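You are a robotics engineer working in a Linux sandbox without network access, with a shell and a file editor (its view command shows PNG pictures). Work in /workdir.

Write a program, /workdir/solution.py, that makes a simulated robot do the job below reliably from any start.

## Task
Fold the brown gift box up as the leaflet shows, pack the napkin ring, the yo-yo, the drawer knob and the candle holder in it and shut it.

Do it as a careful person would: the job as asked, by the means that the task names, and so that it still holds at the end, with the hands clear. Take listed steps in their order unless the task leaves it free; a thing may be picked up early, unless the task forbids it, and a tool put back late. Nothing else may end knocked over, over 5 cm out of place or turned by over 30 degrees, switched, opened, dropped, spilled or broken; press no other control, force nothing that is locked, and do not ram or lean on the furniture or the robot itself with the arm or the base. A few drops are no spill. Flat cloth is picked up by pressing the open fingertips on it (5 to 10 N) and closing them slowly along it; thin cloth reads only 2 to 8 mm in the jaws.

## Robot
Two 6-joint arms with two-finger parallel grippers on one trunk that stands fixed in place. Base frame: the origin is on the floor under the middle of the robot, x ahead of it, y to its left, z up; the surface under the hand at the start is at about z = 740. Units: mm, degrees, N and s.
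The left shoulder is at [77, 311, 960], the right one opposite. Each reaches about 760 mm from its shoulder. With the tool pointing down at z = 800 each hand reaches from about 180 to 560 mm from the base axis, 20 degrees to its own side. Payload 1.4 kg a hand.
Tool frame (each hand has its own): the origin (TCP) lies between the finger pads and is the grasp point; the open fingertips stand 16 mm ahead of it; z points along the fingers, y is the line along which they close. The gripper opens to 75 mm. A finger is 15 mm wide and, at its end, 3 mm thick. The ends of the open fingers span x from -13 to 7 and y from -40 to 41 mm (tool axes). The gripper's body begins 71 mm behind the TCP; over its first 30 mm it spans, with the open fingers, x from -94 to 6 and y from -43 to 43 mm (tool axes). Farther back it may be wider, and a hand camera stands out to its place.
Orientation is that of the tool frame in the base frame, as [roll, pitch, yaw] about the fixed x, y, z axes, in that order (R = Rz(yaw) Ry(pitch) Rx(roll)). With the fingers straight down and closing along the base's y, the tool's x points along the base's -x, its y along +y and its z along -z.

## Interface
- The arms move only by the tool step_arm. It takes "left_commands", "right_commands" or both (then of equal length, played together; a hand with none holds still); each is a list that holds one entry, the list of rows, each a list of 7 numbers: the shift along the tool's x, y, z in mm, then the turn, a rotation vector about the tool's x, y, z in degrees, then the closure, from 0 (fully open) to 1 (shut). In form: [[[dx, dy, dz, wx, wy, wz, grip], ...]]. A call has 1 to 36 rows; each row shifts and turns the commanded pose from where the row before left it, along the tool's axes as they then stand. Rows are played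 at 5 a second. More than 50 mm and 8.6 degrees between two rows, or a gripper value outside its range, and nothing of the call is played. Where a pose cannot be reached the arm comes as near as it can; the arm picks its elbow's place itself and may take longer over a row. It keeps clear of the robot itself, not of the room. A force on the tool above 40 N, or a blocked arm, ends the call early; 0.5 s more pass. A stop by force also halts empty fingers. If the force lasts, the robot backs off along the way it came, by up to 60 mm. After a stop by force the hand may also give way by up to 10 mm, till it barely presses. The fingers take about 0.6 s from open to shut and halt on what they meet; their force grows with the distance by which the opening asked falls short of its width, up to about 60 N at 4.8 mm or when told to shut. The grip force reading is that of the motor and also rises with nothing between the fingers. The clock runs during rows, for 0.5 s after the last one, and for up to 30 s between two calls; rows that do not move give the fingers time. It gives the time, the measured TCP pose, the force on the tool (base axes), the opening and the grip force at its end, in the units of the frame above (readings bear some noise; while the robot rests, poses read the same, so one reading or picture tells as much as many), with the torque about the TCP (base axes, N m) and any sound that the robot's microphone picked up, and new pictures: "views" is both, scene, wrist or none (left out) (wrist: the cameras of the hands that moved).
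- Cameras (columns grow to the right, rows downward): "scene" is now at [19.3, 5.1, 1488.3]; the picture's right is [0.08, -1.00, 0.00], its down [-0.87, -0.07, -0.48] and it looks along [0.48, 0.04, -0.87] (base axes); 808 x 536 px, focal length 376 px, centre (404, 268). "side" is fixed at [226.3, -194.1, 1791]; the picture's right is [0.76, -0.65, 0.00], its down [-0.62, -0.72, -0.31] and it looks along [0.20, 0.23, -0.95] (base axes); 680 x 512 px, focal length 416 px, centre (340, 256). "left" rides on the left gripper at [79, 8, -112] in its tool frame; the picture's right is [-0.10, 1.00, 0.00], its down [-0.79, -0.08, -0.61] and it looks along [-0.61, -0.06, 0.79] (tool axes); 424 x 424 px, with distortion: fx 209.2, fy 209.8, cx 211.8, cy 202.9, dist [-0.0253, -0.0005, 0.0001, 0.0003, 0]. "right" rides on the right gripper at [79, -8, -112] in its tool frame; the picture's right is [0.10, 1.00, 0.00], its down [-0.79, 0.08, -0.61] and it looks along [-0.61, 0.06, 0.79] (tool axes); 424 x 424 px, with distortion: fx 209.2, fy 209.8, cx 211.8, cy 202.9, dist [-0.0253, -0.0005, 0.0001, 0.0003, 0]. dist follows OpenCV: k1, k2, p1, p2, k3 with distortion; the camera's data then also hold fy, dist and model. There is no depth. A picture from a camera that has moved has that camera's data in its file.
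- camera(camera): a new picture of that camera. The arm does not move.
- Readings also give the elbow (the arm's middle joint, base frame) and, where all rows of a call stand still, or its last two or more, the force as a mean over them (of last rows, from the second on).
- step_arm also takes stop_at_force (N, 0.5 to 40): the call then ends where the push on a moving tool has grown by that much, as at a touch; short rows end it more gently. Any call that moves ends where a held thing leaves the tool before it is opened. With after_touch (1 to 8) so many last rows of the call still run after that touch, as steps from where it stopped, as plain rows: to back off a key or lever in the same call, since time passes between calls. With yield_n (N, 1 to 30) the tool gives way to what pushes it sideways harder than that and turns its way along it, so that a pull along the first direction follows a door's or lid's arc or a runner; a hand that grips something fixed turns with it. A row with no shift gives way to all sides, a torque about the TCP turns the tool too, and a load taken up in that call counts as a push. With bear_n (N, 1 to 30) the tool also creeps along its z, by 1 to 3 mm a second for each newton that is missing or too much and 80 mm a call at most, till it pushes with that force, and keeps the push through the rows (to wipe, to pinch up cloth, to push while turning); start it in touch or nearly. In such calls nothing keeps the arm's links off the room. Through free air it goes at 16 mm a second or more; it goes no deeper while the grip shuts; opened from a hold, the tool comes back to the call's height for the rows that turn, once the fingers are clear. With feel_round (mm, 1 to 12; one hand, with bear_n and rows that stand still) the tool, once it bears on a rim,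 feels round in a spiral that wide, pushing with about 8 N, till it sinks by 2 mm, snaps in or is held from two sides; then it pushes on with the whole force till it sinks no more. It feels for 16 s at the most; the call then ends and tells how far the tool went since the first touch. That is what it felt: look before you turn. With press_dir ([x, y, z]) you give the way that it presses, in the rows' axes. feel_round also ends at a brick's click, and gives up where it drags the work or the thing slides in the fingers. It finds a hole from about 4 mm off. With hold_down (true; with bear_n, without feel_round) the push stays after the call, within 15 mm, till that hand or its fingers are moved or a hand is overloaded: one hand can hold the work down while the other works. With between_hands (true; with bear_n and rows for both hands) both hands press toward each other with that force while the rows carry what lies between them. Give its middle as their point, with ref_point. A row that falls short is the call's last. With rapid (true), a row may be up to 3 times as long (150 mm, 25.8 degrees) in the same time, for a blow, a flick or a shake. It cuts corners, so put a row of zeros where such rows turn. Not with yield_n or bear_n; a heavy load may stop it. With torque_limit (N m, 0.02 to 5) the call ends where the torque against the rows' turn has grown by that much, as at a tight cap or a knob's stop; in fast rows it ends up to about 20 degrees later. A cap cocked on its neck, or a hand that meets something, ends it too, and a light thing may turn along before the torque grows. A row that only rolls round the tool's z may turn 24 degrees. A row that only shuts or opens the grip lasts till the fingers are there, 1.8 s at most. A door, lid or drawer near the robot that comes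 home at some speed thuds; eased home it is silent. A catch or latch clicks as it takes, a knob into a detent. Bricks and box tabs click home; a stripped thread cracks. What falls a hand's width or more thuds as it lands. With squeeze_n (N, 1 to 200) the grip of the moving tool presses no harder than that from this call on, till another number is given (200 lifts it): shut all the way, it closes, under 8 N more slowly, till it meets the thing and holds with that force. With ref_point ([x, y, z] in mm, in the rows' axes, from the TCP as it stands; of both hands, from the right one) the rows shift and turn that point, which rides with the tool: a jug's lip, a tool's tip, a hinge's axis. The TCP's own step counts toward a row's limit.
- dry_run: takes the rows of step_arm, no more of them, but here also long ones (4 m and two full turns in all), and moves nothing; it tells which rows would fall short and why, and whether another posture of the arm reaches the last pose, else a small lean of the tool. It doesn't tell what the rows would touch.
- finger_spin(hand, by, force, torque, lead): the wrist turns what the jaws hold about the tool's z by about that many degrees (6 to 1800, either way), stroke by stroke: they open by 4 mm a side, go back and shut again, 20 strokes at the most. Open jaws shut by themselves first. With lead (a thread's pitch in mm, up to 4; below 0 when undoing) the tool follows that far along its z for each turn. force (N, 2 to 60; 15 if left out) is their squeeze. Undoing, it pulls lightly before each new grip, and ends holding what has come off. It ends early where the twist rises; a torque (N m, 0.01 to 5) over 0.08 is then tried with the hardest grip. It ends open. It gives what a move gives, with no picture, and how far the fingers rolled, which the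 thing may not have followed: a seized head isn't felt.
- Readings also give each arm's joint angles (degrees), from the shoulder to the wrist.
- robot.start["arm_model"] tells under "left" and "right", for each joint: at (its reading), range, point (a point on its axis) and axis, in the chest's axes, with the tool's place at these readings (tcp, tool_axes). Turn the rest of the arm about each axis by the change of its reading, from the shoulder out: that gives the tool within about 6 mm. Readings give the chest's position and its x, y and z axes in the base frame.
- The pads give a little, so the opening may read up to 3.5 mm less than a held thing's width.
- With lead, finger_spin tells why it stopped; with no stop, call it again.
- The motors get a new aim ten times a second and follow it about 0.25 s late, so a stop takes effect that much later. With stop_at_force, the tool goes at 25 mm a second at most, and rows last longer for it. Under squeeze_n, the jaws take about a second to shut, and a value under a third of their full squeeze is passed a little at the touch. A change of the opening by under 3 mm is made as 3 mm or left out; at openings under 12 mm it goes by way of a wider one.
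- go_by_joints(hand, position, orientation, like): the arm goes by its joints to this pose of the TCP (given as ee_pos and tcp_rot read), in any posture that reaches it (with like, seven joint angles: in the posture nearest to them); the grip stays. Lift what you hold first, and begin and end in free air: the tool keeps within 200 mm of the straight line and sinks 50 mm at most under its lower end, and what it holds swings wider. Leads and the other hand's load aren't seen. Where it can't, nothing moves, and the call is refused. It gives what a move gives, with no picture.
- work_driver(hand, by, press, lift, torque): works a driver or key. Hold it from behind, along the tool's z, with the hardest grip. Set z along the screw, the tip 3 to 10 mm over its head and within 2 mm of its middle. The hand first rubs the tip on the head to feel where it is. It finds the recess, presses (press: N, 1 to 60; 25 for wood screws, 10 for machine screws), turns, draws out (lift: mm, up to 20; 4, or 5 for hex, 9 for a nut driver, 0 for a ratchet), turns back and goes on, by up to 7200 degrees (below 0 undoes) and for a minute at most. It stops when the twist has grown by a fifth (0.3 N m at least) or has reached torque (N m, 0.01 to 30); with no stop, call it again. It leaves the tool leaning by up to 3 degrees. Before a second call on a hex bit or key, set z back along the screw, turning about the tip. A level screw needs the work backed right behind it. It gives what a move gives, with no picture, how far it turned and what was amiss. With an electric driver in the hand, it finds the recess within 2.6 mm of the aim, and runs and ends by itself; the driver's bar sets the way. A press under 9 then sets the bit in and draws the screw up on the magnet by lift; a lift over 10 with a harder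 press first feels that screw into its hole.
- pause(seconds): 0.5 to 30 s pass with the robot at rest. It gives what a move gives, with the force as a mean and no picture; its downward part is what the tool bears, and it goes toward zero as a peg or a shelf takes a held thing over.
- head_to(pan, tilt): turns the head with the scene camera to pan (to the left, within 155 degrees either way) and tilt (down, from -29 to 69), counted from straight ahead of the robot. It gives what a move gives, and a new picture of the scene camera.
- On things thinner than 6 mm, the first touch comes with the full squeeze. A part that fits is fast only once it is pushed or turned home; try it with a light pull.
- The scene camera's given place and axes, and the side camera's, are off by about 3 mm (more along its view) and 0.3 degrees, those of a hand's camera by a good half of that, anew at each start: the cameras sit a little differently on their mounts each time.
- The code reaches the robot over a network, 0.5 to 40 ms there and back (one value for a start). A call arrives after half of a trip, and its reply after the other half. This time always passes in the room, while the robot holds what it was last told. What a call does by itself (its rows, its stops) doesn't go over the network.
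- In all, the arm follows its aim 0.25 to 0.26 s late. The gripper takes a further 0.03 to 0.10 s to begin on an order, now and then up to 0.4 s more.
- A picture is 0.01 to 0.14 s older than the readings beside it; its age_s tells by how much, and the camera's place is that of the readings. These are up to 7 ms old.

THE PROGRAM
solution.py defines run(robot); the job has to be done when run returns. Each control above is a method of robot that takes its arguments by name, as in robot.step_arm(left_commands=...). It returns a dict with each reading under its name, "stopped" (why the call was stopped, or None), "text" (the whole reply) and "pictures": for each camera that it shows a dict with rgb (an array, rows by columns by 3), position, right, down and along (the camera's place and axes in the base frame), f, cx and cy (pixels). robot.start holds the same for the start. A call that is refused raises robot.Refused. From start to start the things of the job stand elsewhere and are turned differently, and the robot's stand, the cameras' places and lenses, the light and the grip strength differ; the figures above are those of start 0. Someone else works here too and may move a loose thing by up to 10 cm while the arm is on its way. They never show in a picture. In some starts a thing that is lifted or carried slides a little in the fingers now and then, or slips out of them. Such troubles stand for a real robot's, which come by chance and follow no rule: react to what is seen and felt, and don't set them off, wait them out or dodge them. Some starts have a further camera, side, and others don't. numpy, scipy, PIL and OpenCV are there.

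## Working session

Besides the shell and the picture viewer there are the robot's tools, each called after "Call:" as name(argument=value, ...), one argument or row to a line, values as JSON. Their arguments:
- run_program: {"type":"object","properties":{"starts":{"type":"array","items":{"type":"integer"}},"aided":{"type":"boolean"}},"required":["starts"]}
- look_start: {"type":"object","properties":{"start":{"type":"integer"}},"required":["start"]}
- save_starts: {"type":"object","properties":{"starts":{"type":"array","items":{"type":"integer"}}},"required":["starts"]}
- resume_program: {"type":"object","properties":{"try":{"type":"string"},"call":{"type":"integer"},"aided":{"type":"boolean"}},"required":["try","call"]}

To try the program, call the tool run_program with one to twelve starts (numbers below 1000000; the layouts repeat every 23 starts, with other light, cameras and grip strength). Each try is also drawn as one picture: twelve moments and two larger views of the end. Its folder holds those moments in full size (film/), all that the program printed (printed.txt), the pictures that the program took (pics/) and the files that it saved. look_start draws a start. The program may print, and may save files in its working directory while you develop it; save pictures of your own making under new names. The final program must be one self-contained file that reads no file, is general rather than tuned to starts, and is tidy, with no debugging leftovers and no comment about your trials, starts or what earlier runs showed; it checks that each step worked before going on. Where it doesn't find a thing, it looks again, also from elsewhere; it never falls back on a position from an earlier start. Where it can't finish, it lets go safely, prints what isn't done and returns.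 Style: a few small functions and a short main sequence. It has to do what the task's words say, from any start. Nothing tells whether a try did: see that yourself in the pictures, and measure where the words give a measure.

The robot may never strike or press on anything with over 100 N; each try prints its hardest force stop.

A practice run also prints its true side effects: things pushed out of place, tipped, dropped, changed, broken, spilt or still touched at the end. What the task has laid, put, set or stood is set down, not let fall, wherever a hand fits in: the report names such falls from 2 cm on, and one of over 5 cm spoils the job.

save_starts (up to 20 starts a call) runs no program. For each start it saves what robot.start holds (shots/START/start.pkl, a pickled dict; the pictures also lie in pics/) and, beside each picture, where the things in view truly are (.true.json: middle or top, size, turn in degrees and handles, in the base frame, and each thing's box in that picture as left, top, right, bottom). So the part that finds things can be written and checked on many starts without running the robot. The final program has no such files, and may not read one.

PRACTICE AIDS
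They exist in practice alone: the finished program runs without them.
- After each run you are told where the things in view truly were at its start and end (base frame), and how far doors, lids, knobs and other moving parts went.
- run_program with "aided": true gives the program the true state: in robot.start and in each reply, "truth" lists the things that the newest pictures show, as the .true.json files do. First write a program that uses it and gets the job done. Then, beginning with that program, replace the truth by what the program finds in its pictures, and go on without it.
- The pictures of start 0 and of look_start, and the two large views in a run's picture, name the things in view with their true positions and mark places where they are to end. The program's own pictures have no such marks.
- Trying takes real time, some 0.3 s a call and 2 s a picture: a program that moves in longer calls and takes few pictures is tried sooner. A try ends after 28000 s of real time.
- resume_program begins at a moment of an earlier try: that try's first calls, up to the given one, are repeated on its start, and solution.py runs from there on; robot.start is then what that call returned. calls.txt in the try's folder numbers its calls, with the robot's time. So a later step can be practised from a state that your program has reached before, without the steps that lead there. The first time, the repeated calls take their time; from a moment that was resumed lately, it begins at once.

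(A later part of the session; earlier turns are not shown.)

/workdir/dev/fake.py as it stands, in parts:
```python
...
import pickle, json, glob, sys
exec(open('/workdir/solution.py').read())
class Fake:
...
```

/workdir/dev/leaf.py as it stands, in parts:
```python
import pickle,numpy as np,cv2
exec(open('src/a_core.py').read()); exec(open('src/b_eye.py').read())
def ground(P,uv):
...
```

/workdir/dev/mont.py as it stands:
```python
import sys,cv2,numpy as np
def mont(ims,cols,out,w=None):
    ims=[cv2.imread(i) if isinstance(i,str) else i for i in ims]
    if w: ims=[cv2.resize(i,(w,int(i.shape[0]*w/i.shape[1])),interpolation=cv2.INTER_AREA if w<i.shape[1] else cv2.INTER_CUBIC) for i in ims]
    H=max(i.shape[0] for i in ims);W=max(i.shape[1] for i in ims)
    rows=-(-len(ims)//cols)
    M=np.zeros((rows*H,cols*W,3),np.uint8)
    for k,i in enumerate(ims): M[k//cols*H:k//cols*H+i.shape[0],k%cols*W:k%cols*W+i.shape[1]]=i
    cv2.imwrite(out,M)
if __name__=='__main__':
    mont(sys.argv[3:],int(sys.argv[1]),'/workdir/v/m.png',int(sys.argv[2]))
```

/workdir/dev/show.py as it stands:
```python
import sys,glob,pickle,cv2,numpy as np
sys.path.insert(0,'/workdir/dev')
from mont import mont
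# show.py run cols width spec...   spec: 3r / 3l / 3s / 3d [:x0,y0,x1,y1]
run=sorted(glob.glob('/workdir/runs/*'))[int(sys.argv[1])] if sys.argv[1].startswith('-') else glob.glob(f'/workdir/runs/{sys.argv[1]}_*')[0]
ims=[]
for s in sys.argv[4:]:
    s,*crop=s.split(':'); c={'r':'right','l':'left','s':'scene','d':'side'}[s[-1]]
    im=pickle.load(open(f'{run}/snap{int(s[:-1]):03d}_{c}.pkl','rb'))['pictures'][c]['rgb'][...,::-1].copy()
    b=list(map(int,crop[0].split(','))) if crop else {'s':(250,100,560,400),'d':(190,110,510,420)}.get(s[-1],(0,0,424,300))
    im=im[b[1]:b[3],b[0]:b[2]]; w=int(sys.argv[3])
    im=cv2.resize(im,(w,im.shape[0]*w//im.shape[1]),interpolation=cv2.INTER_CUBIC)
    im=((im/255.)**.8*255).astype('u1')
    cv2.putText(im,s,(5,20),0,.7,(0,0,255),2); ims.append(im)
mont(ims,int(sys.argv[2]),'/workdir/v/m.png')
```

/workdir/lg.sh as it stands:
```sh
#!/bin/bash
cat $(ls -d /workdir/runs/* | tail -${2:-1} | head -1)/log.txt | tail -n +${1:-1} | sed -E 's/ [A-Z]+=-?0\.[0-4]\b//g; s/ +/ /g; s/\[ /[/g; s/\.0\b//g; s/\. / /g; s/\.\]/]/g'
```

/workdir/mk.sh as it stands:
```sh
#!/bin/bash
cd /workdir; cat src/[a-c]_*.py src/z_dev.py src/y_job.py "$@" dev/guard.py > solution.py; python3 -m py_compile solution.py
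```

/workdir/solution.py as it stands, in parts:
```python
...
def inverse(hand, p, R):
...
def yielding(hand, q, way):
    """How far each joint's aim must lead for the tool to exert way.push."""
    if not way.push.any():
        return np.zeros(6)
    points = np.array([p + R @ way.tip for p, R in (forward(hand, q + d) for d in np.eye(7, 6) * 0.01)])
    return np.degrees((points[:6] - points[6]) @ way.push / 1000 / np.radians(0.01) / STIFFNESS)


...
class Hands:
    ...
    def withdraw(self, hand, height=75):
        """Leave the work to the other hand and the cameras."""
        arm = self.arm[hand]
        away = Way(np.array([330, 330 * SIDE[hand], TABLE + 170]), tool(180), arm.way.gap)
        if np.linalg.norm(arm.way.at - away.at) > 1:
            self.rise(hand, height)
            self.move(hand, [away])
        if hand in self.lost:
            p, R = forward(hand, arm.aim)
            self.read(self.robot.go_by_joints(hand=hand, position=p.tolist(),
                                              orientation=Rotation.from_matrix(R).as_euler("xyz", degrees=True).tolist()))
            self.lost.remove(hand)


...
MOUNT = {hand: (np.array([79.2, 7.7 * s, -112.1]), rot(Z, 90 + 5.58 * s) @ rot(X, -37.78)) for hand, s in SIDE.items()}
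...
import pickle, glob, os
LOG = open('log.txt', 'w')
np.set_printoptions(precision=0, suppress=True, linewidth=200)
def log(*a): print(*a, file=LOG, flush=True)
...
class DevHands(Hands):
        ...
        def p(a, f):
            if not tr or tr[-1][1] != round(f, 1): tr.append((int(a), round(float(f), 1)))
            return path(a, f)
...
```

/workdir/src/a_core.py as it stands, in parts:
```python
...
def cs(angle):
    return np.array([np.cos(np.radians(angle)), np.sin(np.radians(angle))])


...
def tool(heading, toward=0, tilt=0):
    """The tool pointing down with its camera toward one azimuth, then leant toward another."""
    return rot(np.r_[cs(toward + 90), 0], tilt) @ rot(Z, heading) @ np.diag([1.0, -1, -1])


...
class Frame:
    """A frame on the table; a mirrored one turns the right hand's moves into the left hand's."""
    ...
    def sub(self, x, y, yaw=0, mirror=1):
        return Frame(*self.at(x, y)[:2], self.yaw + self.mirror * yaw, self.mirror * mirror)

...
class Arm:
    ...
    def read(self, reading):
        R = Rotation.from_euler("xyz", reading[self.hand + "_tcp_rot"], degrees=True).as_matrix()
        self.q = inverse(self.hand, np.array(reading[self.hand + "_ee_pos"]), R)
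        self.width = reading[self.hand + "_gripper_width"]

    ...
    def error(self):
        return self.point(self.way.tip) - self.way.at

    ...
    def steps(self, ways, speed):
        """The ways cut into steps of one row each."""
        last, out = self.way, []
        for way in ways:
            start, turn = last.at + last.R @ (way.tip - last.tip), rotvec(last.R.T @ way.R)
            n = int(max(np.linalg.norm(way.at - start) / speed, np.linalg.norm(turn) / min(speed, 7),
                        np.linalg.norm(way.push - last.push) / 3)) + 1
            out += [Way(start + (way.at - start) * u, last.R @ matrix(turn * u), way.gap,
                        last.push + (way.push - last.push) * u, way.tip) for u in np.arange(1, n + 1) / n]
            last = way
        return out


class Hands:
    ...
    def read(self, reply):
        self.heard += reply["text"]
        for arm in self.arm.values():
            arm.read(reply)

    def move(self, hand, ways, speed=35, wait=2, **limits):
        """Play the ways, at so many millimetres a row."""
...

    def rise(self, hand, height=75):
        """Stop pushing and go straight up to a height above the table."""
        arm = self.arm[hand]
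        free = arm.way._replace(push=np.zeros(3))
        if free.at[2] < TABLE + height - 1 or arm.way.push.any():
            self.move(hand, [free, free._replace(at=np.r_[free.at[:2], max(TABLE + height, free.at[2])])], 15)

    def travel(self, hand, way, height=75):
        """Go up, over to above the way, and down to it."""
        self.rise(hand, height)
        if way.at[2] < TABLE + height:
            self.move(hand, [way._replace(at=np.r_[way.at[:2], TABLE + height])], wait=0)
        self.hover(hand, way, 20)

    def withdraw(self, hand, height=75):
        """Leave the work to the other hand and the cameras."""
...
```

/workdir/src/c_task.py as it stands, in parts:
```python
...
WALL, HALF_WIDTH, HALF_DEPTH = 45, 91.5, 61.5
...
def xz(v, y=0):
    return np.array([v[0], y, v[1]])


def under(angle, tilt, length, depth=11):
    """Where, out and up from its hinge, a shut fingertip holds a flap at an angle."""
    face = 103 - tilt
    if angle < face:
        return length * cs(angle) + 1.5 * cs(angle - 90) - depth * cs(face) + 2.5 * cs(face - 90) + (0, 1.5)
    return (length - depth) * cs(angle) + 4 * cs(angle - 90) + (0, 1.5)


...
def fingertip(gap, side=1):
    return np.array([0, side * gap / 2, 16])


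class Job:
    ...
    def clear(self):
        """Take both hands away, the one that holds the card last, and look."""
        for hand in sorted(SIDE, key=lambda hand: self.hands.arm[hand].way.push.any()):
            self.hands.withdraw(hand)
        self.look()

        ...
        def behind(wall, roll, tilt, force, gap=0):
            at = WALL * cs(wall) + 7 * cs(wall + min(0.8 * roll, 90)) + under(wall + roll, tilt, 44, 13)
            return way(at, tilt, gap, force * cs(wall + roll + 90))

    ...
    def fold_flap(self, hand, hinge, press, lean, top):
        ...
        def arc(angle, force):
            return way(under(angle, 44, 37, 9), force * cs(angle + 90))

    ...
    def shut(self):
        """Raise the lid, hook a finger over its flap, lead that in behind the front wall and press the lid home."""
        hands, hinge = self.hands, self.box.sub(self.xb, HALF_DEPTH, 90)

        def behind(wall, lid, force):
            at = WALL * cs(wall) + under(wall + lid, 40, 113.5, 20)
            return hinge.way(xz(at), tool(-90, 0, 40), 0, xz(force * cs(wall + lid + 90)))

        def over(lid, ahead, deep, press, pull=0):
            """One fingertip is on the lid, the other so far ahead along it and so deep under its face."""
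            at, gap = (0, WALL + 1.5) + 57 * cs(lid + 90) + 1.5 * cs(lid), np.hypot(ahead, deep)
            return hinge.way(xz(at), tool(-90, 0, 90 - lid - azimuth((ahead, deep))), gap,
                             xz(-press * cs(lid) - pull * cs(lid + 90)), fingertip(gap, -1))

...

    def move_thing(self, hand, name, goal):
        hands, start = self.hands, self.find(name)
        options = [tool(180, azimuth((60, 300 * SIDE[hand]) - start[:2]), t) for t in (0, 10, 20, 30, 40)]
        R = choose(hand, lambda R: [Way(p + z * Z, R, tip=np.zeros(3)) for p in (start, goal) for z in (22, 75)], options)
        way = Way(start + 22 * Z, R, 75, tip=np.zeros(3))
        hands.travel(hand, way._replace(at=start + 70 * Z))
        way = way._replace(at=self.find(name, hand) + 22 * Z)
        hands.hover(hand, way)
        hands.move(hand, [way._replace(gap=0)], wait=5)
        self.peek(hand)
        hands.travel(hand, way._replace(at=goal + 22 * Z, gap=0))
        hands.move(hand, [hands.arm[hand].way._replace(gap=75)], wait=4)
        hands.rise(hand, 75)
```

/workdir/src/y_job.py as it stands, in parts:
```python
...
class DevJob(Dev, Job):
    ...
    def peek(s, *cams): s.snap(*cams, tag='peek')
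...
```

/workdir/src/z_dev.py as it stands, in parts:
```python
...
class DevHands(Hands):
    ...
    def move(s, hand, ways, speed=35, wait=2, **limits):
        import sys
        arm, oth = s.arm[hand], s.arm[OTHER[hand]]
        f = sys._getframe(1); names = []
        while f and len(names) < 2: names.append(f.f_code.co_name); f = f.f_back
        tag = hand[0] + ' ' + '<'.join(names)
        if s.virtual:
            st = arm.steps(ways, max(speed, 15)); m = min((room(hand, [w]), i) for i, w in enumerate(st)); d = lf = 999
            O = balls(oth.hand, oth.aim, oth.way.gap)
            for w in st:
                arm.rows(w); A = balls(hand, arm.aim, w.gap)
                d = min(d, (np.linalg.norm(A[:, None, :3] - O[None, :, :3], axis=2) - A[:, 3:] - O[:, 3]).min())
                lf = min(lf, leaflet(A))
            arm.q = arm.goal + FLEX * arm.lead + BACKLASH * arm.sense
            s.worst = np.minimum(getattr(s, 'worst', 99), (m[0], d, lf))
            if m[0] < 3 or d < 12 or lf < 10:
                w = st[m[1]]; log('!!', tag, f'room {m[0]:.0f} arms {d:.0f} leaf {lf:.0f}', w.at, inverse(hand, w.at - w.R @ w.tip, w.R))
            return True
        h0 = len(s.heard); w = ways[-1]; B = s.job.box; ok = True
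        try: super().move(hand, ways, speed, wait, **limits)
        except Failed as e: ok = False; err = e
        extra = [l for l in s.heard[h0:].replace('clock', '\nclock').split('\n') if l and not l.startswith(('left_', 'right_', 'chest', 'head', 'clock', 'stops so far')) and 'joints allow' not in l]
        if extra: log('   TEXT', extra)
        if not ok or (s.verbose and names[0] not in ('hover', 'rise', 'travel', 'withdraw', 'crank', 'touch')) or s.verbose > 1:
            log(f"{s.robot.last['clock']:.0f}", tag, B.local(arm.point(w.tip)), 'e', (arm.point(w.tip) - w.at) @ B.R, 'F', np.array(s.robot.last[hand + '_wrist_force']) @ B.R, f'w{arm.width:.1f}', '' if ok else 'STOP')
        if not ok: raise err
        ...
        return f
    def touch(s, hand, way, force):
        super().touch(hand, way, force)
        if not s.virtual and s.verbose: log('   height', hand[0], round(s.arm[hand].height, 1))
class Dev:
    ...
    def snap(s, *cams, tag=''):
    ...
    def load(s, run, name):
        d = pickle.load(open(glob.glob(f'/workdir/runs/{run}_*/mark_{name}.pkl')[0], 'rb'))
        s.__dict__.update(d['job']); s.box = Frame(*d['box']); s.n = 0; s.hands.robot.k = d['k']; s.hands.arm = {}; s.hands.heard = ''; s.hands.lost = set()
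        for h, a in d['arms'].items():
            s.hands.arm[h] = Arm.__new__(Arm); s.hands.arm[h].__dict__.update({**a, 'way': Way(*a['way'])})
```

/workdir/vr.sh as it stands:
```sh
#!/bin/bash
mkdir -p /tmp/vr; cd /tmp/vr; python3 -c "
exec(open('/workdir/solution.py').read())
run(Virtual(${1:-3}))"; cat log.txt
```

```bash
cd /workdir; ./lg.sh
```

```text
 hover error l [3 -2 -3]
652 l pinch<by_a_side [-87 -2 14] e [4 -2 -3] F [2 1 0] w2.1 
658 l by_a_side<carry [-49 119 15] e [-1 3 -3] F [-4 -4 1] w2.1 
660 l let_go<by_a_side [-49 117 17] e [-0 1 -1] F [-1 -1 1] w2.1 
662 l let_go<by_a_side [-55 111 62] e [1 -3 -5] F [1 -1 -1] w30.1 
 #0 [349, -18, 741] 180 0 BW=12 FW=89 IW=98 LBE=86 LLW=96 RBE=90 RLW=96 WT=81
MARK poseB call 364
674 r fold_flap<fold_lid_flap [6 248 5] e [6 -1 -1] F [-2 2 -2] w0 
 #1 peek [349, -18, 741] 180 0 BW=12 IW=98 LBE=86 LLW=96 LS=92 RBE=90 RLW=96 RS=90
 hover error l [0 -1 -6]
683 l fold_flap<fold_lid_flap [5 147 8] e [5 -3 5] F [-0 -2 9] w0 
 height l -5
 #2 peek [348, -21, 755] -179 12 BW=12 IW=98 LBE=86 LLW=96 LS=92 LF=29 RBE=90 RLW=96 RS=90
 crank 35:3 45:5.2 45:6 45:6.6 45:7.2 45:7.8 50:8.3 65:8.7 80:3.9 95:1.1 110:1
 #3 peek [348, -21, 755] -179 12 BW=12 IW=98 LBE=86 LLW=96 LS=92 LF=51 RBE=90 RLW=96 RS=90
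701 r fold_flap<fold_lid_flap [1 257 53] e [1 0 -2] F [-0 -1 -2] w0 
 #4 [348, -19, 741] -179 0 BW=12 FW=89 IW=98 LBE=86 LLW=96 LF=51 RBE=90 RLW=96 WT=81
MARK flap call 393
 hover error l [3 0 -5]
721 l shut<run [6 -56 46] e [6 4 -3] F [-1 -0 20] w0 
728 r shut<run [-6 226 11] e [4 -0 -1] F [-3 1 -0] w0 
 #5 peek [348, -19, 741] -179 0 FW=90 IW=85 LLW=96 LS=92 LF=51 RFE=90 RLW=96 RS=90 WT=94
735 r shut<run [-9 38 133] e [1 2 -4] F [3 2 1] w0 
739 r shut<run [-8 -11 99] e [2 2 -5] F [3 3 2] w0 
 #6 peek [347, -19, 742] -179 0 BW=91 FW=90 IW=84 LLW=96 LS=91 LID=55 LF=50 RFE=90 RLW=96 RS=90 WT=95
741 r shut<run [-11 5 77] e [-1 -8 1] F [3 2 2] w74.5 
 #7 peek [347, -19, 741] -179 0 BW=90 FW=89 IW=84 LLW=96 LS=91 LID=61 LF=50 RLW=96 RS=90 WT=95
743 r shut<run [-10 2 73] e [0 -11 -3] F [2 -2 8] w53.5 
 #8 peek [347, -19, 741] -179 0 BW=84 FW=89 IW=84 LLW=96 LS=91 LID=73 LF=64 RLW=96 RS=90 WT=95
745 r shut<run [-8 1 84] e [2 -5 24] F [2 -2 16] w52.8 
 #9 peek [347, -19, 741] -179 0 BW=84 FW=89 IW=84 LLW=96 LS=91 LID=74 LF=64 RLW=96 RS=90 WT=95
747 r shut<run [-6 -1 70] e [4 -7 9] F [-2 -2 10] w66.1 
 #10 peek [347, -19, 741] -179 0 BW=84 FW=89 IW=84 LLW=96 LS=91 LID=73 LF=60 RFE=90 RLW=96 RS=90 WT=95
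749 r shut<run [-7 -1 70] e [3 -5 22] F [-1 -0 25] w65.8 
 #11 peek [347, -19, 741] -179 0 FW=89 IW=84 LLW=96 LS=91 LID=74 LF=60 RFE=90 RLW=95 RS=90 WT=95
 #12 peek [347, -19, 742] -179 0 FW=89 IW=84 LLW=95 LS=91 LID=58 LF=51 RFE=90 RLW=95 RS=90 WT=95
 #13 [347, -18, 742] -179 0 BW=38 FW=89 IW=84 LBE=87 LLW=95 LID=32 LF=38 RBE=89 RLW=95 WT=95
 #14 [347, -18, 742] -179 0 BW=38 FW=89 IW=84 LBE=87 LLW=95 LID=32 LF=38 RBE=89 RLW=95 WT=95
```

```bash
cd /workdir; python3 dev/show.py -1 3 520 6l 7l 8l 6r 7r 8r
```

```text
(no output)
```

View /workdir/v/m.png

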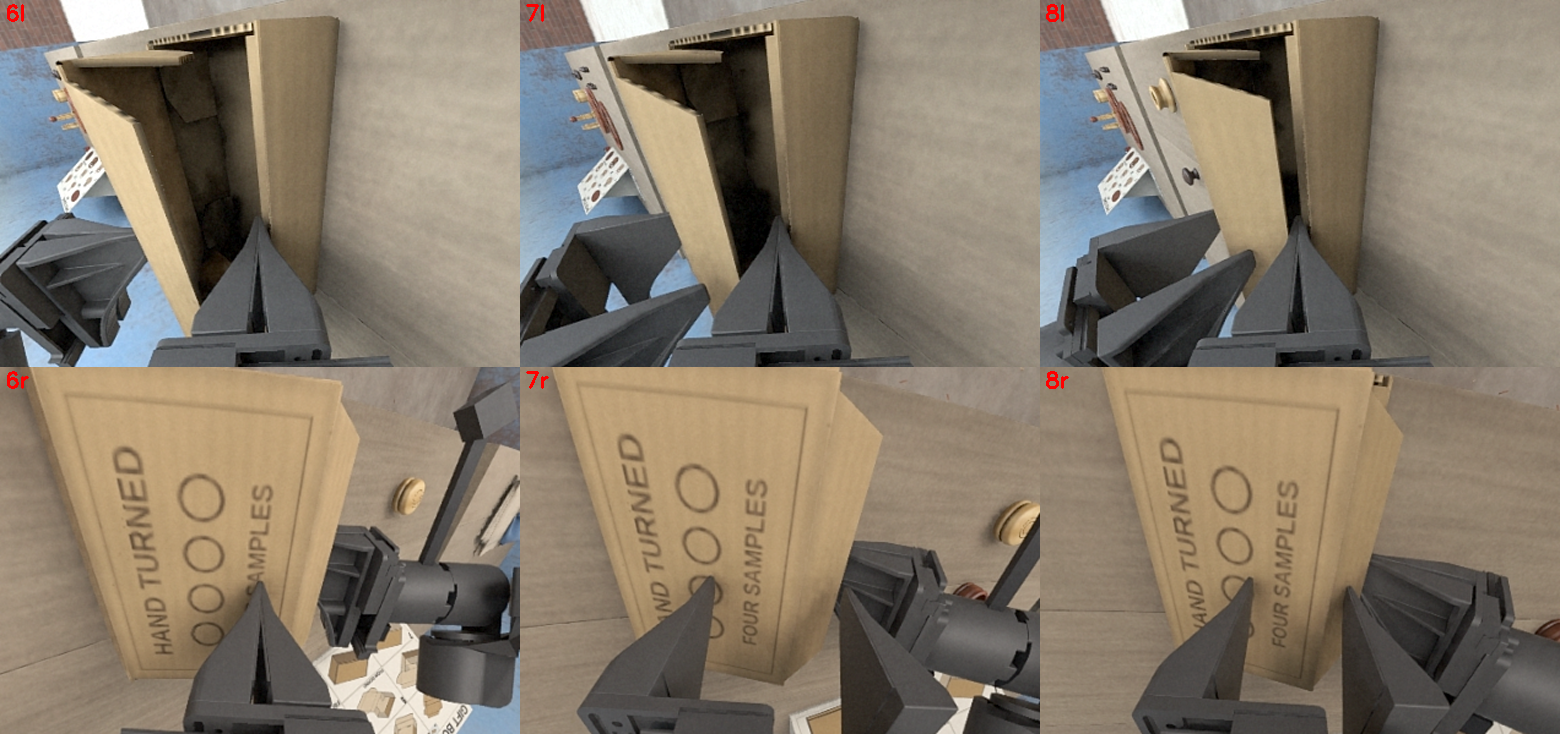

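```bash
cd /workdir; python3 dev/show.py -1 3 480 1r 2r 3r; sed -n '1,400p' runs/060_start3/calls.txt | sed -n '372,392p' | cut -c1-200
```

```text
372 680.3 s step_arm
373 682.8 s step_arm
374 685.4 s step_arm
375 685.4 s camera
376 686.9 s step_arm
377 687.8 s step_arm
378 688.8 s step_arm
379 689.7 s step_arm
380 690.8 s step_arm
381 691.7 s step_arm
382 693.0 s step_arm
383 694.4 s step_arm
384 695.9 s step_arm
385 697.2 s step_arm
386 698.5 s step_arm
387 698.5 s camera
388 701.3 s step_arm
389 703.2 s step_arm
390 705.5 s step_arm
391 709.1 s step_arm
392 713.0 s step_arm
```

View /workdir/v/m.png

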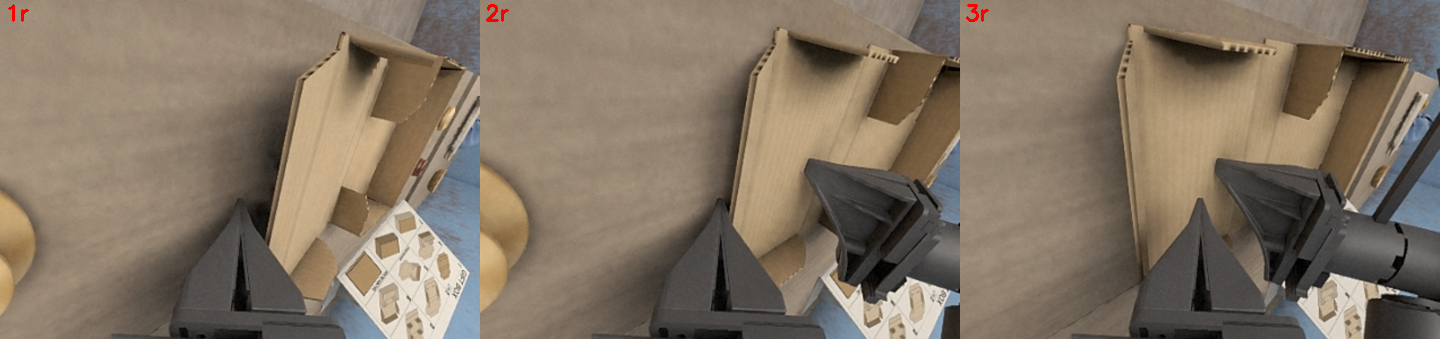

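```bash
cd /workdir; python3 - <<'E'
s=open('src/c_task.py').read()
a=s.index('        def over(lid'); b=s.index('    def move_thing')
s=s[:a]+'''        def on_lid(lid, along, lean, gap, force):
            at = (0, WALL + 1.5) + along * cs(lid + 90) + 2 * cs(lid)
            return hinge.way(xz(at), tool(-90, 0, 90 - lid - lean), gap, xz(-force * cs(lid)), fingertip(gap, -1))

        def on_flap(lid, flap, gap, lean=24):
            at = (0, WALL + 1.5) + 113.5 * cs(lid + 90) + 22 * cs(lid + flap + 90) + 1.5 * cs(lid + flap)
            push = np.array([max(flap - 50, 0) / 11, -2.5])
            return hinge.way(xz(at), tool(-90, 0, 90 - lid - lean), gap, xz(push), fingertip(gap, 1))

        anchor = self.box.way((0, -61.5, 48), tool(0, -85, 58))
        hands.travel("left", anchor._replace(at=anchor.at + 12 * Z), 100)
        hands.move("left", [anchor, anchor._replace(push=-20 * Z)], 5)
        hands.travel("right", hinge.way((185, 0, 14), tool(-90, 0, 40)), 130)
        hands.move("right", [hinge.way((165, 0, 12), tool(-90, 0, 40))], 10)
        hands.move("right", [behind(a, a / 5, 1.5) for a in range(20, 91, 5)], 10)
        hands.move("right", [behind(90, a, 2) for a in range(20, 51, 5)], 8)
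        hands.steer("right", [on_lid(52, 93, 0, 42, 2), on_lid(52, 93, 24, 42, 2)])
        self.peek("left", "right")
        hands.steer("right", [on_flap(54, a, a - 8) for a in (50, 65, 80)] + [on_flap(54, a, 72) for a in (95, 105, 115)])
        self.peek("left", "right")
        hands.steer("right", [on_flap(a, 115, 72) for a in (60, 65, 70, 75)])
        self.peek("left", "right")
        hands.move("right", [on_lid(77, 42, 16, 75, 8)], 4)
        self.peek("left", "right")
        hands.move("right", [on_lid(84, 44, 3, 75, 12), on_lid(90, 44, -8, 75, 20)], 4)
        self.peek("left", "right")
        hands.rise("right", 100)
        self.peek("left", "right")
        hands.withdraw("right")
        self.clear()

'''+s[b:]
s=s.replace("self.box.sub(self.xb, HALF_DEPTH, 90)","self.box.sub(-5, HALF_DEPTH, 90)")
s=s.replace("return way(under(angle, 44, 37, 9), force * cs(angle + 90))","return way(under(angle, 44, 37, 13), force * cs(angle + 90))")
open('src/c_task.py','w').write(s)
s=open('src/a_core.py').read()
s=s.replace('''    def rise(self''','''    def steer(self, hand, ways, most=8):
        """Follow the ways against a springy load, adding to their push whatever it takes to stay on them."""
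        arm, extra = self.arm[hand], np.zeros(3)
        for way in ways:
            for _ in range(4):
                self.move(hand, [way._replace(push=way.push + extra)], 5, wait=1)
                extra -= 0.18 * arm.error()
                extra *= most / max(np.linalg.norm(extra), most)
                if np.linalg.norm(arm.error()) < 3:
                    break

    def rise(self''')
open('src/a_core.py','w').write(s)
E
cat > dev/f2.py <<'E'
def run(robot):
    j = DevJob(robot); H = j.hands; V = H.virtual
    P = Frame(350,-15,-180)
    if V: j.box = P; j.va = {'left side':90,'right side':90}; j.clear()
    else: j.load('060','flap')
    j.shut(); j.snap('left','right')
E
./mk.sh dev/f2.py; ./vr.sh
```

```text
(no output)
```

Call:
resume_program(
  try="060_start3",
  call=393,
  aided=true,
)

```text
start 3: the program ran to its end; ended at 805 s after 79 calls; force stops 0; side effects: none; picture: runs/061_start3/film.png
truly, at the start (base frame, mm): brown gift box middle [391.0, -45.0, 741.0], turned -92.0 degrees; napkin ring middle [543.0, 216.0, 754.0], turned -150.0 degrees; brown gift box inside top [393.0, -45.0, 743.0], turned -92.0 degrees; yo-yo middle [321.0, 174.0, 754.0], turned -76.0 degrees; drawer knob middle [587.0, -268.0, 753.0], turned -73.0 degrees; candle holder middle [376.0, -261.0, 753.0], turned 103.0 degrees; brown gift box left front ear middle [308.0, 71.0, 741.0], turned to -0.0 degrees (shut 90.0, open 0.0); brown gift box right front ear middle [301.0, -157.0, 741.0], turned to -0.0 degrees (shut 90.0, open 0.0); brown gift box inner wall middle [256.0, -42.0, 741.0], turned to -0.0 degrees (shut 90.0, open 0.0); brown gift box left side middle [394.0, 69.0, 741.0], turned to 0.0 degrees (shut 90.0, open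 0.0); brown gift box wall top middle [281.0, -42.0, 741.0], turned to -0.0 degrees (shut 90.0, open 0.0); brown gift box right side middle [388.0, -159.0, 741.0], turned to 0.0 degrees (shut 90.0, open 0.0); brown gift box front wall middle [307.0, -43.0, 741.0], turned to -0.0 degrees (shut 90.0, open 0.0); brown gift box right back ear middle [472.0, -161.0, 741.0], turned to 0.0 degrees (shut 90.0, open 0.0); brown gift box left back ear middle [478.0, 66.0, 741.0], turned to 0.0 degrees (shut 90.0, open 0.0); brown gift box back wall middle [476.0, -48.0, 741.0], turned to -0.0 degrees (shut 90.0, open 0.0)
truly, at the end (base frame, mm): brown gift box middle [325.0, -152.0, 741.0], turned 178.0 degrees; napkin ring middle [450.0, 347.0, 754.0], turned -145.0 degrees; brown gift box inside top [325.0, -153.0, 743.0], turned 178.0 degrees; yo-yo middle [337.0, 344.0, 754.0], turned -77.0 degrees; drawer knob middle [461.0, -379.0, 753.0], turned -77.0 degrees; candle holder middle [322.0, -382.0, 753.0], turned 104.0 degrees; brown gift box lid flap middle [322.0, -265.0, 893.0], turned to 60.4 degrees (shut 90.0, open 0.0); brown gift box lid middle [322.0, -262.0, 826.0], turned to 31.2 degrees (shut 90.0, open 0.0); brown gift box left lid wing middle [409.0, -250.0, 834.0], turned to 89.3 degrees (shut 90.0, open 0.0); brown gift box right lid wing middle [235.0, -244.0, 834.0], turned to 88.9 degrees (shut 90.0, open 0.0); brown gift box back wall middle [323.0, -230.0, 757.0], turned to 42.6 degrees (shut 90.0, open 0.0); brown gift box left back ear middle [389.0, -213.0, 763.0], turned to 87.5 degrees (shut 90.0, open 0.0); brown gift box right back ear middle [257.0, -208.0, 764.0], turned to 89.1 degrees (shut 90.0, open 0.0); brown gift box left side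 middle [416.0, -154.0, 764.0], turned to 91.3 degrees (shut 90.0, open 0.0); brown gift box right side middle [234.0, -149.0, 764.0], turned to 90.3 degrees (shut 90.0, open 0.0); brown gift box wall top middle [327.0, -93.0, 787.0], turned to 88.6 degrees (shut 90.0, open 0.0)
truly, parts that move: brown gift box left front ear turns from 90 (shut) to 0 (open) degrees: -0 at the start, -0 to -0 on the way, -0 at the end; brown gift box right front ear turns from 90 (shut) to 0 (open) degrees: -0 at the start, -0 to 90 on the way, 89.6 at the end; brown gift box inner wall turns from 90 (shut) to 0 (open) degrees: -0 at the start, -0 to 98.3 on the way, 90.5 at the end; brown gift box left side turns from 90 (shut) to 0 (open) degrees: 0 at the start, 0 to 91.7 on the way, 91.3 at the end; brown gift box wall top turns from 90 (shut) to 0 (open) degrees: -0 at the start, -0 to 88.6 on the way, 88.6 at the end; brown gift box right side turns from 90 (shut) to 0 (open) degrees: 0 at the start, 0 to 90.3 on the way, 90.3 at the end; brown gift box front wall turns from 90 (shut) to 0 (open) degrees: -0 at the start, -0 to 90.6 on the way, 89.3 at the end; brown gift box right back ear turns from 90 (shut) to 0 (open) degrees: 0 at the start, 0 to 90.3 on the way, 89.1 at the end
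```

```bash
cd /workdir; ./lg.sh
```

```text
721 l shut<run [5 -59 47] e [5 3 -1] F [-1 -3 21] w0 
728 r shut<run [0 227 11] e [5 0 -1] F [-2 2 -3] w0 
735 r shut<run [-3 38 134] e [2 2 -3] F [3 4 1] w0 
739 r shut<run [-1 -6 106] e [4 1 -4] F [3 4 1] w0 
741 r steer<shut [-3 -3 98] e [2 7 -8] F [3 4 1] w41.6 
742 r steer<shut [-3 -9 101] e [2 2 -5] F [2 4 -0] w41.6 
742 r steer<shut [-4 -11 102] e [1 0 -3] F [2 3 1] w41.6 
744 r steer<shut [-4 -11 102] e [1 -0 -3] F [2 3 0] w41.6 
745 r steer<shut [-17 -33 119] e [-12 -22 14] F [3 2 0] w41.6 
746 r steer<shut [-17 -27 115] e [-12 -16 9] F [1 0 2] w41.3 
747 r steer<shut [-19 -27 113] e [-14 -16 8] F [-1 -1 5] w41.3 
748 r steer<shut [-19 -27 112] e [-14 -16 7] F [-2 -3 7] w40.9 
 #0 peek [347, -20, 741] -179 0 BW=79 FW=90 IW=91 LLW=96 LS=91 LID=62 LF=80 RFE=90 RLW=96 RS=90 WT=88
750 r steer<shut [-16 -68 120] e [-11 -16 11] F [2 -0 4] w41.3 
751 r steer<shut [-17 -70 120] e [-12 -18 10] F [-2 -4 6] w41.3 
752 r steer<shut [-19 -71 118] e [-14 -19 9] F [-3 -5 8] w40.9 
753 r steer<shut [-19 -70 118] e [-14 -18 9] F [-2 -6 8] w40.9 
754 r steer<shut [-12 -81 123] e [-7 -30 19] F [-3 -11 9] w56 
755 r steer<shut [-11 -80 123] e [-6 -30 19] F [-2 -11 10] w56 
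756 r steer<shut [-11 -80 123] e [-6 -30 19] F [0 -11 10] w55.6 
757 r steer<shut [-11 -80 123] e [-6 -29 20] F [1 -11 10] w55.6 
758 r steer<shut [-10 -87 131] e [-5 -40 32] F [-0 -14 14] w70.3 
759 r steer<shut [-10 -87 131] e [-5 -39 32] F [-1 -14 14] w70.3 
760 r steer<shut [-10 -87 131] e [-5 -40 32] F [0 -14 13] w70.3 
761 r steer<shut [-10 -87 131] e [-5 -39 32] F [0 -14 13] w70.3 
762 r steer<shut [-10 -86 132] e [-5 -43 36] F [0 -16 15] w70.3 
763 r steer<shut [-10 -86 132] e [-5 -43 36] F [-0 -15 15] w70.3 
764 r steer<shut [-10 -85 132] e [-5 -42 36] F [1 -14 14] w70.3 
765 r steer<shut [-10 -85 131] e [-5 -42 36] F [0 -15 14] w70.3 
766 r steer<shut [-10 -85 132] e [-5 -45 39] F [0 -17 16] w70.3 
767 r steer<shut [-10 -85 132] e [-5 -45 39] F [0 -16 16] w70.3 
768 r steer<shut [-10 -85 132] e [-5 -45 39] F [1 -16 16] w70.3 
769 r steer<shut [-10 -84 132] e [-5 -45 39] F [0 -15 15] w70.3 
770 r steer<shut [-10 -83 132] e [-5 -47 41] F [1 -16 16] w70 
771 r steer<shut [-10 -83 132] e [-5 -47 40] F [1 -17 16] w70 
772 r steer<shut [-10 -83 132] e [-5 -47 40] F [1 -16 16] w70 
773 r steer<shut [-10 -83 132] e [-5 -47 40] F [2 -16 16] w70 
 #1 peek [344, -31, 741] 180 0 FW=89 IW=90 LLW=92 LS=91 LID=64 LF=94 RFE=90 RLW=89 RS=90 WT=89
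774 r steer<shut [-15 -87 122] e [-10 -46 40] F [2 -7 12] w70.7 
775 r steer<shut [-14 -89 120] e [-9 -49 39] F [1 -15 16] w70 
776 r steer<shut [-14 -90 119] e [-9 -50 37] F [2 -16 15] w70 
777 r steer<shut [-14 -90 118] e [-9 -50 37] F [1 -15 16] w70.3 
778 r steer<shut [-14 -93 111] e [-9 -50 38] F [1 -12 16] w69.6 
779 r steer<shut [-14 -93 110] e [-9 -50 37] F [2 -11 17] w69.6 
780 r steer<shut [-14 -93 110] e [-9 -50 37] F [2 -12 16] w69.6 
781 r steer<shut [-14 -93 110] e [-9 -50 37] F [1 -11 17] w69.6 
782 r steer<shut [-14 -92 104] e [-9 -47 40] F [1 -10 19] w69.6 
783 r steer<shut [-14 -92 103] e [-9 -47 40] F [1 -9 20] w69.6 
784 r steer<shut [-14 -92 103] e [-9 -47 40] F [1 -10 20] w69.6 
785 r steer<shut [-14 -92 103] e [-9 -47 40] F [1 -10 20] w69.6 
786 r steer<shut [-15 -89 98] e [-10 -43 44] F [1 -11 22] w70 
787 r steer<shut [-15 -89 97] e [-10 -43 43] F [1 -11 23] w70.3 
788 r steer<shut [-15 -89 97] e [-10 -43 43] F [1 -11 23] w70.3 
789 r steer<shut [-15 -88 97] e [-10 -43 43] F [1 -9 24] w70.3 
 #2 peek [343, -33, 741] 179 0 BW=81 FW=89 IW=90 LLW=89 LS=91 LID=65 LF=114 RFE=90 RLW=89 RS=90 WT=89
791 r shut<run [0 21 35] e [5 -0 -23] F [-3 -2 -0] w74.9 
 #3 peek [324, -148, 741] 180 0 BW=45 FW=89 IW=90 LBE=88 LLW=89 LS=91 LID=35 RBE=89 RS=90 WT=89
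793 r shut<run [22 41 2] e [27 24 -46] F [-2 -3 -0] w74.9 
 #4 peek [324, -148, 741] 180 0 BW=45 FW=89 IW=90 LBE=88 LLW=89 LS=91 LID=35 RBE=89 RS=90 WT=89
 #5 peek [324, -148, 741] 180 0 BW=45 FW=89 IW=90 LBE=88 LLW=89 LS=91 LF=65 RBE=89 RS=90 WT=89
 #6 [325, -152, 741] 178 0 BW=43 LBE=88 LLW=89 LS=91 LID=31 LF=60 RBE=89 RLW=89 RS=90 WT=89
 #7 [325, -152, 741] 178 0 BW=43 LBE=88 LLW=89 LS=91 LID=31 LF=60 RBE=89 RLW=89 RS=90 WT=89
```

```bash
cd /workdir; python3 dev/show.py -1 3 480 0l 1l 2l 0r 1r 2r
```

```text
(no output)
```

View /workdir/v/m.png

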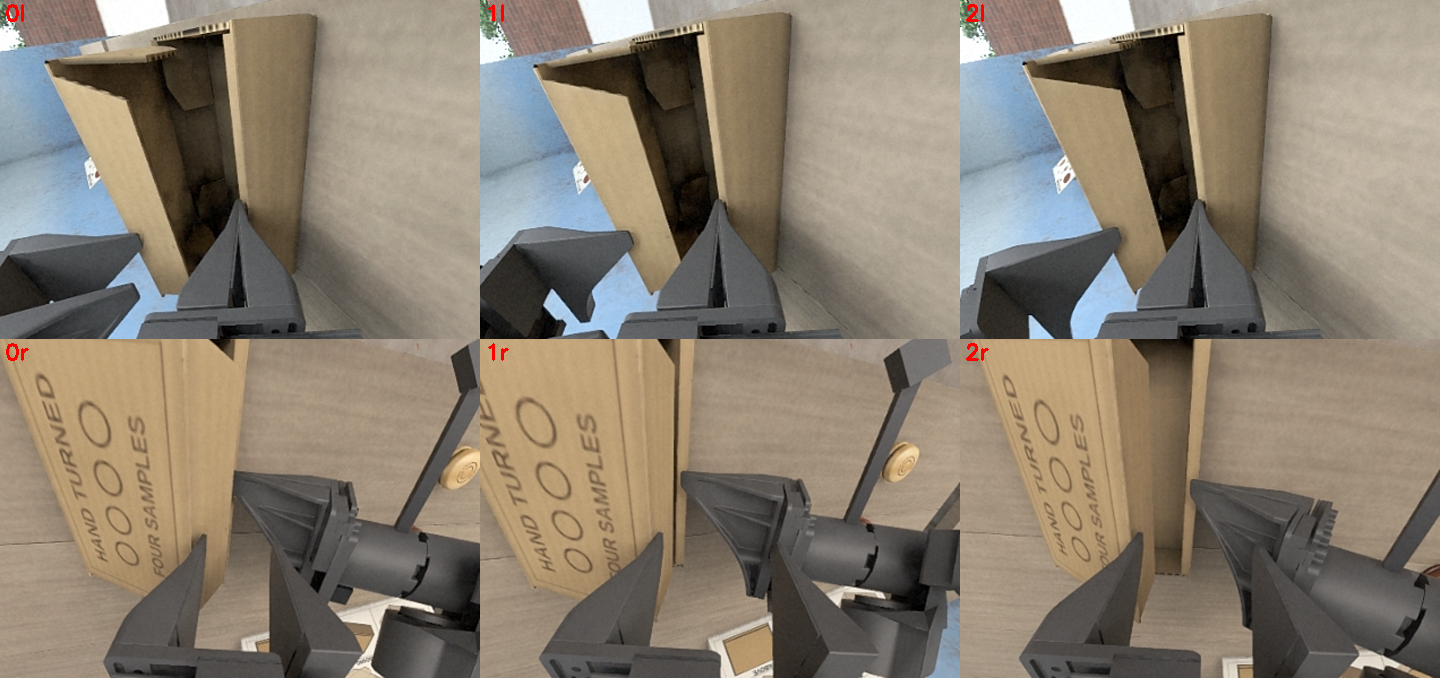

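```bash
cd /workdir; cat > /tmp/q.py <<'E'
exec(open('/workdir/solution.py').read().replace("open('log.txt', 'w')","open('/tmp/log.txt','w')"))
import pickle
d=pickle.load(open('/workdir/runs/060_start3/mark_flap.pkl','rb')); print(d['arms']['right']['offset'].round(1), d['arms']['right']['height'])
box=Frame(348,-19,-179); hinge=box.sub(-5,HALF_DEPTH,90)
def on_lid(lid, along, lean, gap, force):
    at = (0, WALL + 1.5) + along * cs(lid + 90) + 2 * cs(lid)
    return hinge.way(xz(at), tool(-90, 0, 90 - lid - lean), gap, xz(-force * cs(lid)), fingertip(gap, -1))
for lean in (0,8,16,24):
    w=on_lid(52,93,lean,42,2); q=inverse('right',w.at-w.R@w.tip,w.R); print(lean,w.at,q,yielding('right',q,w).round(1))
for i in (0,1,2):
    r=pickle.load(open(f'/workdir/runs/061_start3/snap00{i}_right.pkl','rb')); p=r['pictures']['right']
    Rc=np.c_[p['right'],p['down'],p['along']]; R=Rc@MOUNT['right'][1].T; pos=np.array(p['position'])-R@MOUNT['right'][0]
    print(pos, inverse('right',pos,R), 'z axis',(R[:,2]@box.R).round(2).tolist())
E
python3 /tmp/q.py; grep -c . runs/061_start3/printed.txt; head -c 600 runs/061_start3/printed.txt
```

```text
[-2.  2. -1.  2. -2.  1.] 3.7130694823339354
0 [353.  -8. 845.] [ 30.  28. 105.  27.  57.  35.] [ 0.  0.  0. -0.  0. -0.]
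8 [353.  -8. 845.] [33. 30. 98. 35. 65. 36.] [ 0.  0.  0. -0. -0.  0.]
16 [353.  -8. 845.] [36. 33. 91. 43. 72. 37.] [ 0.  0.  0. -0. -0.  0.]
24 [353.  -8. 845.] [39. 37. 83. 51. 79. 38.] [ 0.  0.  0. -1. -0.  0.]
[356.  31. 875.] [41. 35. 84. 47. 81. 39.] z axis [-0.09, -0.28, -0.96]
[353.  27. 872.] [39. 32. 91. 39. 75. 38.] z axis [-0.07, -0.38, -0.92]
[353.  36. 853.] [46. 48. 65. 64. 93. 44.] z axis [-0.07, -0.0, -1.0]
0
```

```bash
cd /workdir; python3 - <<'E'
s=open('src/c_task.py').read()
s=s.replace('''        def behind(wall, lid, force):
            at = WALL * cs(wall) + under(wall + lid, 40, 113.5, 20)
            return hinge.way(xz(at), tool(-90, 0, 40), 0, xz(force * cs(wall + lid + 90)))
''','''        def behind(wall, lid):
            tilt = np.interp(wall + lid, (80, 140), (40, 16))
            at = WALL * cs(wall) + under(wall + lid, tilt, 113.5, 22)
            return hinge.way(xz(at), tool(-90, 0, tilt), 0, xz(1.5 * cs(wall + lid + 90)))
''')
s=s.replace('''[behind(a, a / 5, 1.5) for a in range(20, 91, 5)], 10)
        hands.move("right", [behind(90, a, 2) for a in range(20, 51, 5)], 8)
        hands.steer("right", [on_lid(52, 93, 0, 42, 2), on_lid(52, 93, 24, 42, 2)])
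''','''[behind(a, a / 5) for a in range(20, 91, 5)], 10)
        hands.move("right", [behind(90, a) for a in range(20, 51, 5)], 5)
        hands.steer("right", [on_lid(52, 91, 24, 42, 1.5)])
''')
open('src/c_task.py','w').write(s)
s=open('src/a_core.py').read()
s=s.replace("np.linalg.norm(turn) / min(speed, 7)","np.linalg.norm(turn) / min(speed / 2.5, 7)")
open('src/a_core.py','w').write(s)
s=open('src/z_dev.py').read()
s=s.replace("'crank', 'touch')","'crank', 'touch', 'steer')")
s=s.replace("    def touch(s, hand","""    def steer(s, hand, ways, **k):
        for_log = []; mv = s.move
        def m(h, w, *a, **kw): mv(h, w, *a, **kw); for_log.append(str(s.arm[h].error() @ s.job.box.R))
        s.move = m
        try: super().steer(hand, ways, **k)
        finally: del s.move
        if not s.virtual: log('   steer', *for_log, 'push', s.arm[hand].way.push @ s.job.box.R)
    def touch(s, hand""")
s=s.replace("names[0] not in ('hover'","names[0] not in ('m', 'hover'")
open('src/z_dev.py','w').write(s)
E
./mk.sh dev/f2.py; ./vr.sh
```

```text
(no output)
```

Call:
resume_program(
  try="060_start3",
  call=393,
  aided=true,
)

```text
start 3: the program ran to its end; ended at 788 s after 62 calls; force stops 0; side effects: none; picture: runs/062_start3/film.png
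truly, at the start (base frame, mm): brown gift box middle [391.0, -45.0, 741.0], turned -92.0 degrees; napkin ring middle [543.0, 216.0, 754.0], turned -150.0 degrees; brown gift box inside top [393.0, -45.0, 743.0], turned -92.0 degrees; yo-yo middle [321.0, 174.0, 754.0], turned -76.0 degrees; drawer knob middle [587.0, -268.0, 753.0], turned -73.0 degrees; candle holder middle [376.0, -261.0, 753.0], turned 103.0 degrees; brown gift box left front ear middle [308.0, 71.0, 741.0], turned to -0.0 degrees (shut 90.0, open 0.0); brown gift box right front ear middle [301.0, -157.0, 741.0], turned to -0.0 degrees (shut 90.0, open 0.0); brown gift box inner wall middle [256.0, -42.0, 741.0], turned to -0.0 degrees (shut 90.0, open 0.0); brown gift box left side middle [394.0, 69.0, 741.0], turned to 0.0 degrees (shut 90.0, open 0.0); brown gift box wall top middle [281.0, -42.0, 741.0], turned to -0.0 degrees (shut 90.0, open 0.0); brown gift box right side middle [388.0, -159.0, 741.0], turned to 0.0 degrees (shut 90.0, open 0.0); brown gift box front wall middle [307.0, -43.0, 741.0], turned to -0.0 degrees (shut 90.0, open 0.0); brown gift box right back ear middle [472.0, -161.0, 741.0], turned to 0.0 degrees (shut 90.0, open 0.0); brown gift box left back ear middle [478.0, 66.0, 741.0], turned to 0.0 degrees (shut 90.0, open 0.0); brown gift box back wall middle [476.0, -48.0, 741.0], turned to -0.0 degrees (shut 90.0, open 0.0)
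truly, at the end (base frame, mm): brown gift box middle [347.0, -20.0, 741.0], turned -179.0 degrees; napkin ring middle [450.0, 347.0, 754.0], turned -145.0 degrees; brown gift box inside top [347.0, -22.0, 743.0], turned -179.0 degrees; yo-yo middle [337.0, 344.0, 754.0], turned -77.0 degrees; drawer knob middle [461.0, -379.0, 753.0], turned -77.0 degrees; candle holder middle [322.0, -382.0, 753.0], turned 104.0 degrees; brown gift box lid flap middle [350.0, -159.0, 889.0], turned to 41.9 degrees (shut 90.0, open 0.0); brown gift box lid middle [349.0, -141.0, 821.0], turned to 27.2 degrees (shut 90.0, open 0.0); brown gift box right lid wing middle [263.0, -129.0, 830.0], turned to 95.2 degrees (shut 90.0, open 0.0); brown gift box left lid wing middle [434.0, -126.0, 830.0], turned to 95.6 degrees (shut 90.0, open 0.0); brown gift box back wall middle [348.0, -100.0, 755.0], turned to 38.0 degrees (shut 90.0, open 0.0); brown gift box right back ear middle [282.0, -80.0, 764.0], turned to 90.2 degrees (shut 90.0, open 0.0); brown gift box left back ear middle [414.0, -78.0, 763.0], turned to 87.2 degrees (shut 90.0, open 0.0); brown gift box wall top middle [346.0, 38.0, 787.0], turned to 89.1 degrees (shut 90.0, open 0.0); brown gift box front wall middle [346.0, 42.0, 764.0], turned to 89.3 degrees (shut 90.0, open 0.0); brown gift box inner wall middle [346.0, 34.0, 764.0], turned to 90.0 degrees (shut 90.0, open 0.0)
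truly, parts that move: brown gift box left front ear turns from 90 (shut) to 0 (open) degrees: -0 at the start, -0 to -0 on the way, -0 at the end; brown gift box right front ear turns from 90 (shut) to 0 (open) degrees: -0 at the start, -0 to 90.1 on the way, 89.6 at the end; brown gift box inner wall turns from 90 (shut) to 0 (open) degrees: -0 at the start, -0 to 98.3 on the way, 90 at the end; brown gift box left side turns from 90 (shut) to 0 (open) degrees: 0 at the start, 0 to 91.6 on the way, 91.2 at the end; brown gift box wall top turns from 90 (shut) to 0 (open) degrees: -0 at the start, -0 to 89.1 on the way, 89.1 at the end; brown gift box right side turns from 90 (shut) to 0 (open) degrees: 0 at the start, 0 to 89.9 on the way, 89.8 at the end; brown gift box front wall turns from 90 (shut) to 0 (open) degrees: -0 at the start, -0 to 90.6 on the way, 89.3 at the end; brown gift box right back ear turns from 90 (shut) to 0 (open) degrees: 0 at the start, 0 to 90.2 on the way, 90.2 at the end
```

```bash
cd /workdir; ./lg.sh
```

```text
721 l shut<run [5 -59 47] e [5 3 -1] F [-1 -3 21] w0 
728 r shut<run [-0 226 11] e [5 -0 -1] F [-2 2 -3] w0 
735 r shut<run [-4 37 133] e [1 0 -2] F [3 4 1] w0 
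739 r shut<run [-3 -4 107] e [2 2 -2] F [3 4 1] w0 
 steer [1 -1 -2] push [0 -1 -1]
 #0 peek [347, -20, 741] -179 0 BW=90 FW=90 IW=91 LLW=96 LS=91 LID=51 LF=50 RFE=90 RLW=96 RS=90 WT=88
 steer [1 -1 -2] [3 -0 -3] [3 1 -3] [3 1 -4] [2 2 -3] [-3 2 1] [-3 2 1] [-3 2 1] [-3 1 1] [-3 -2 4] [-3 -0 3] [-2 0 2] [-0 1 2] [-0 1 0] push [1 4 -3]
 #1 peek [347, -20, 741] -179 0 BW=78 FW=91 IW=91 LBE=89 LLW=96 LS=91 LID=61 LF=95 RFE=90 RLW=96 WT=88
 steer [0 17 -6] [1 23 -7] [2 15 -2] [1 14 -2] [2 10 1] [2 10 1] [2 10 1] [2 10 0] [3 10 1] [3 10 1] [3 10 1] [3 10 1] [3 10 2] [3 10 2] [3 10 2] [3 10 1] push [-2 -2 -3]
 #2 peek [347, -20, 741] -179 0 BW=90 FW=91 IW=91 LBE=90 LLW=96 LS=91 LID=44 LF=83 RFE=90 RLW=96 WT=88
773 r shut<run [0 39 72] e [5 18 14] F [-2 -1 12] w74.9 
 #3 peek [347, -20, 741] -179 0 BW=85 FW=91 IW=91 LBE=89 LLW=96 LID=46 LF=74 RFE=90 RLW=96 WT=88
776 r shut<run [2 68 56] e [7 51 8] F [-3 5 19] w74.9 
 #4 peek [347, -20, 741] -179 0 BW=58 FW=91 IW=91 LBE=88 LLW=96 LID=66 LF=92 RBE=87 RFE=90 WT=88
 #5 peek [347, -20, 742] -179 0 FW=90 IW=90 LLW=96 LS=91 LID=42 LF=55 RFE=90 RLW=95 RS=90 WT=89
 #6 [347, -20, 741] -179 0 BW=38 FW=89 IW=90 LBE=87 LLW=96 LID=27 LF=42 RBE=90 RLW=95 WT=89
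 #7 [347, -20, 741] -179 0 BW=38 FW=89 IW=90 LBE=87 LLW=96 LID=27 LF=42 RBE=90 RLW=95 WT=89
```

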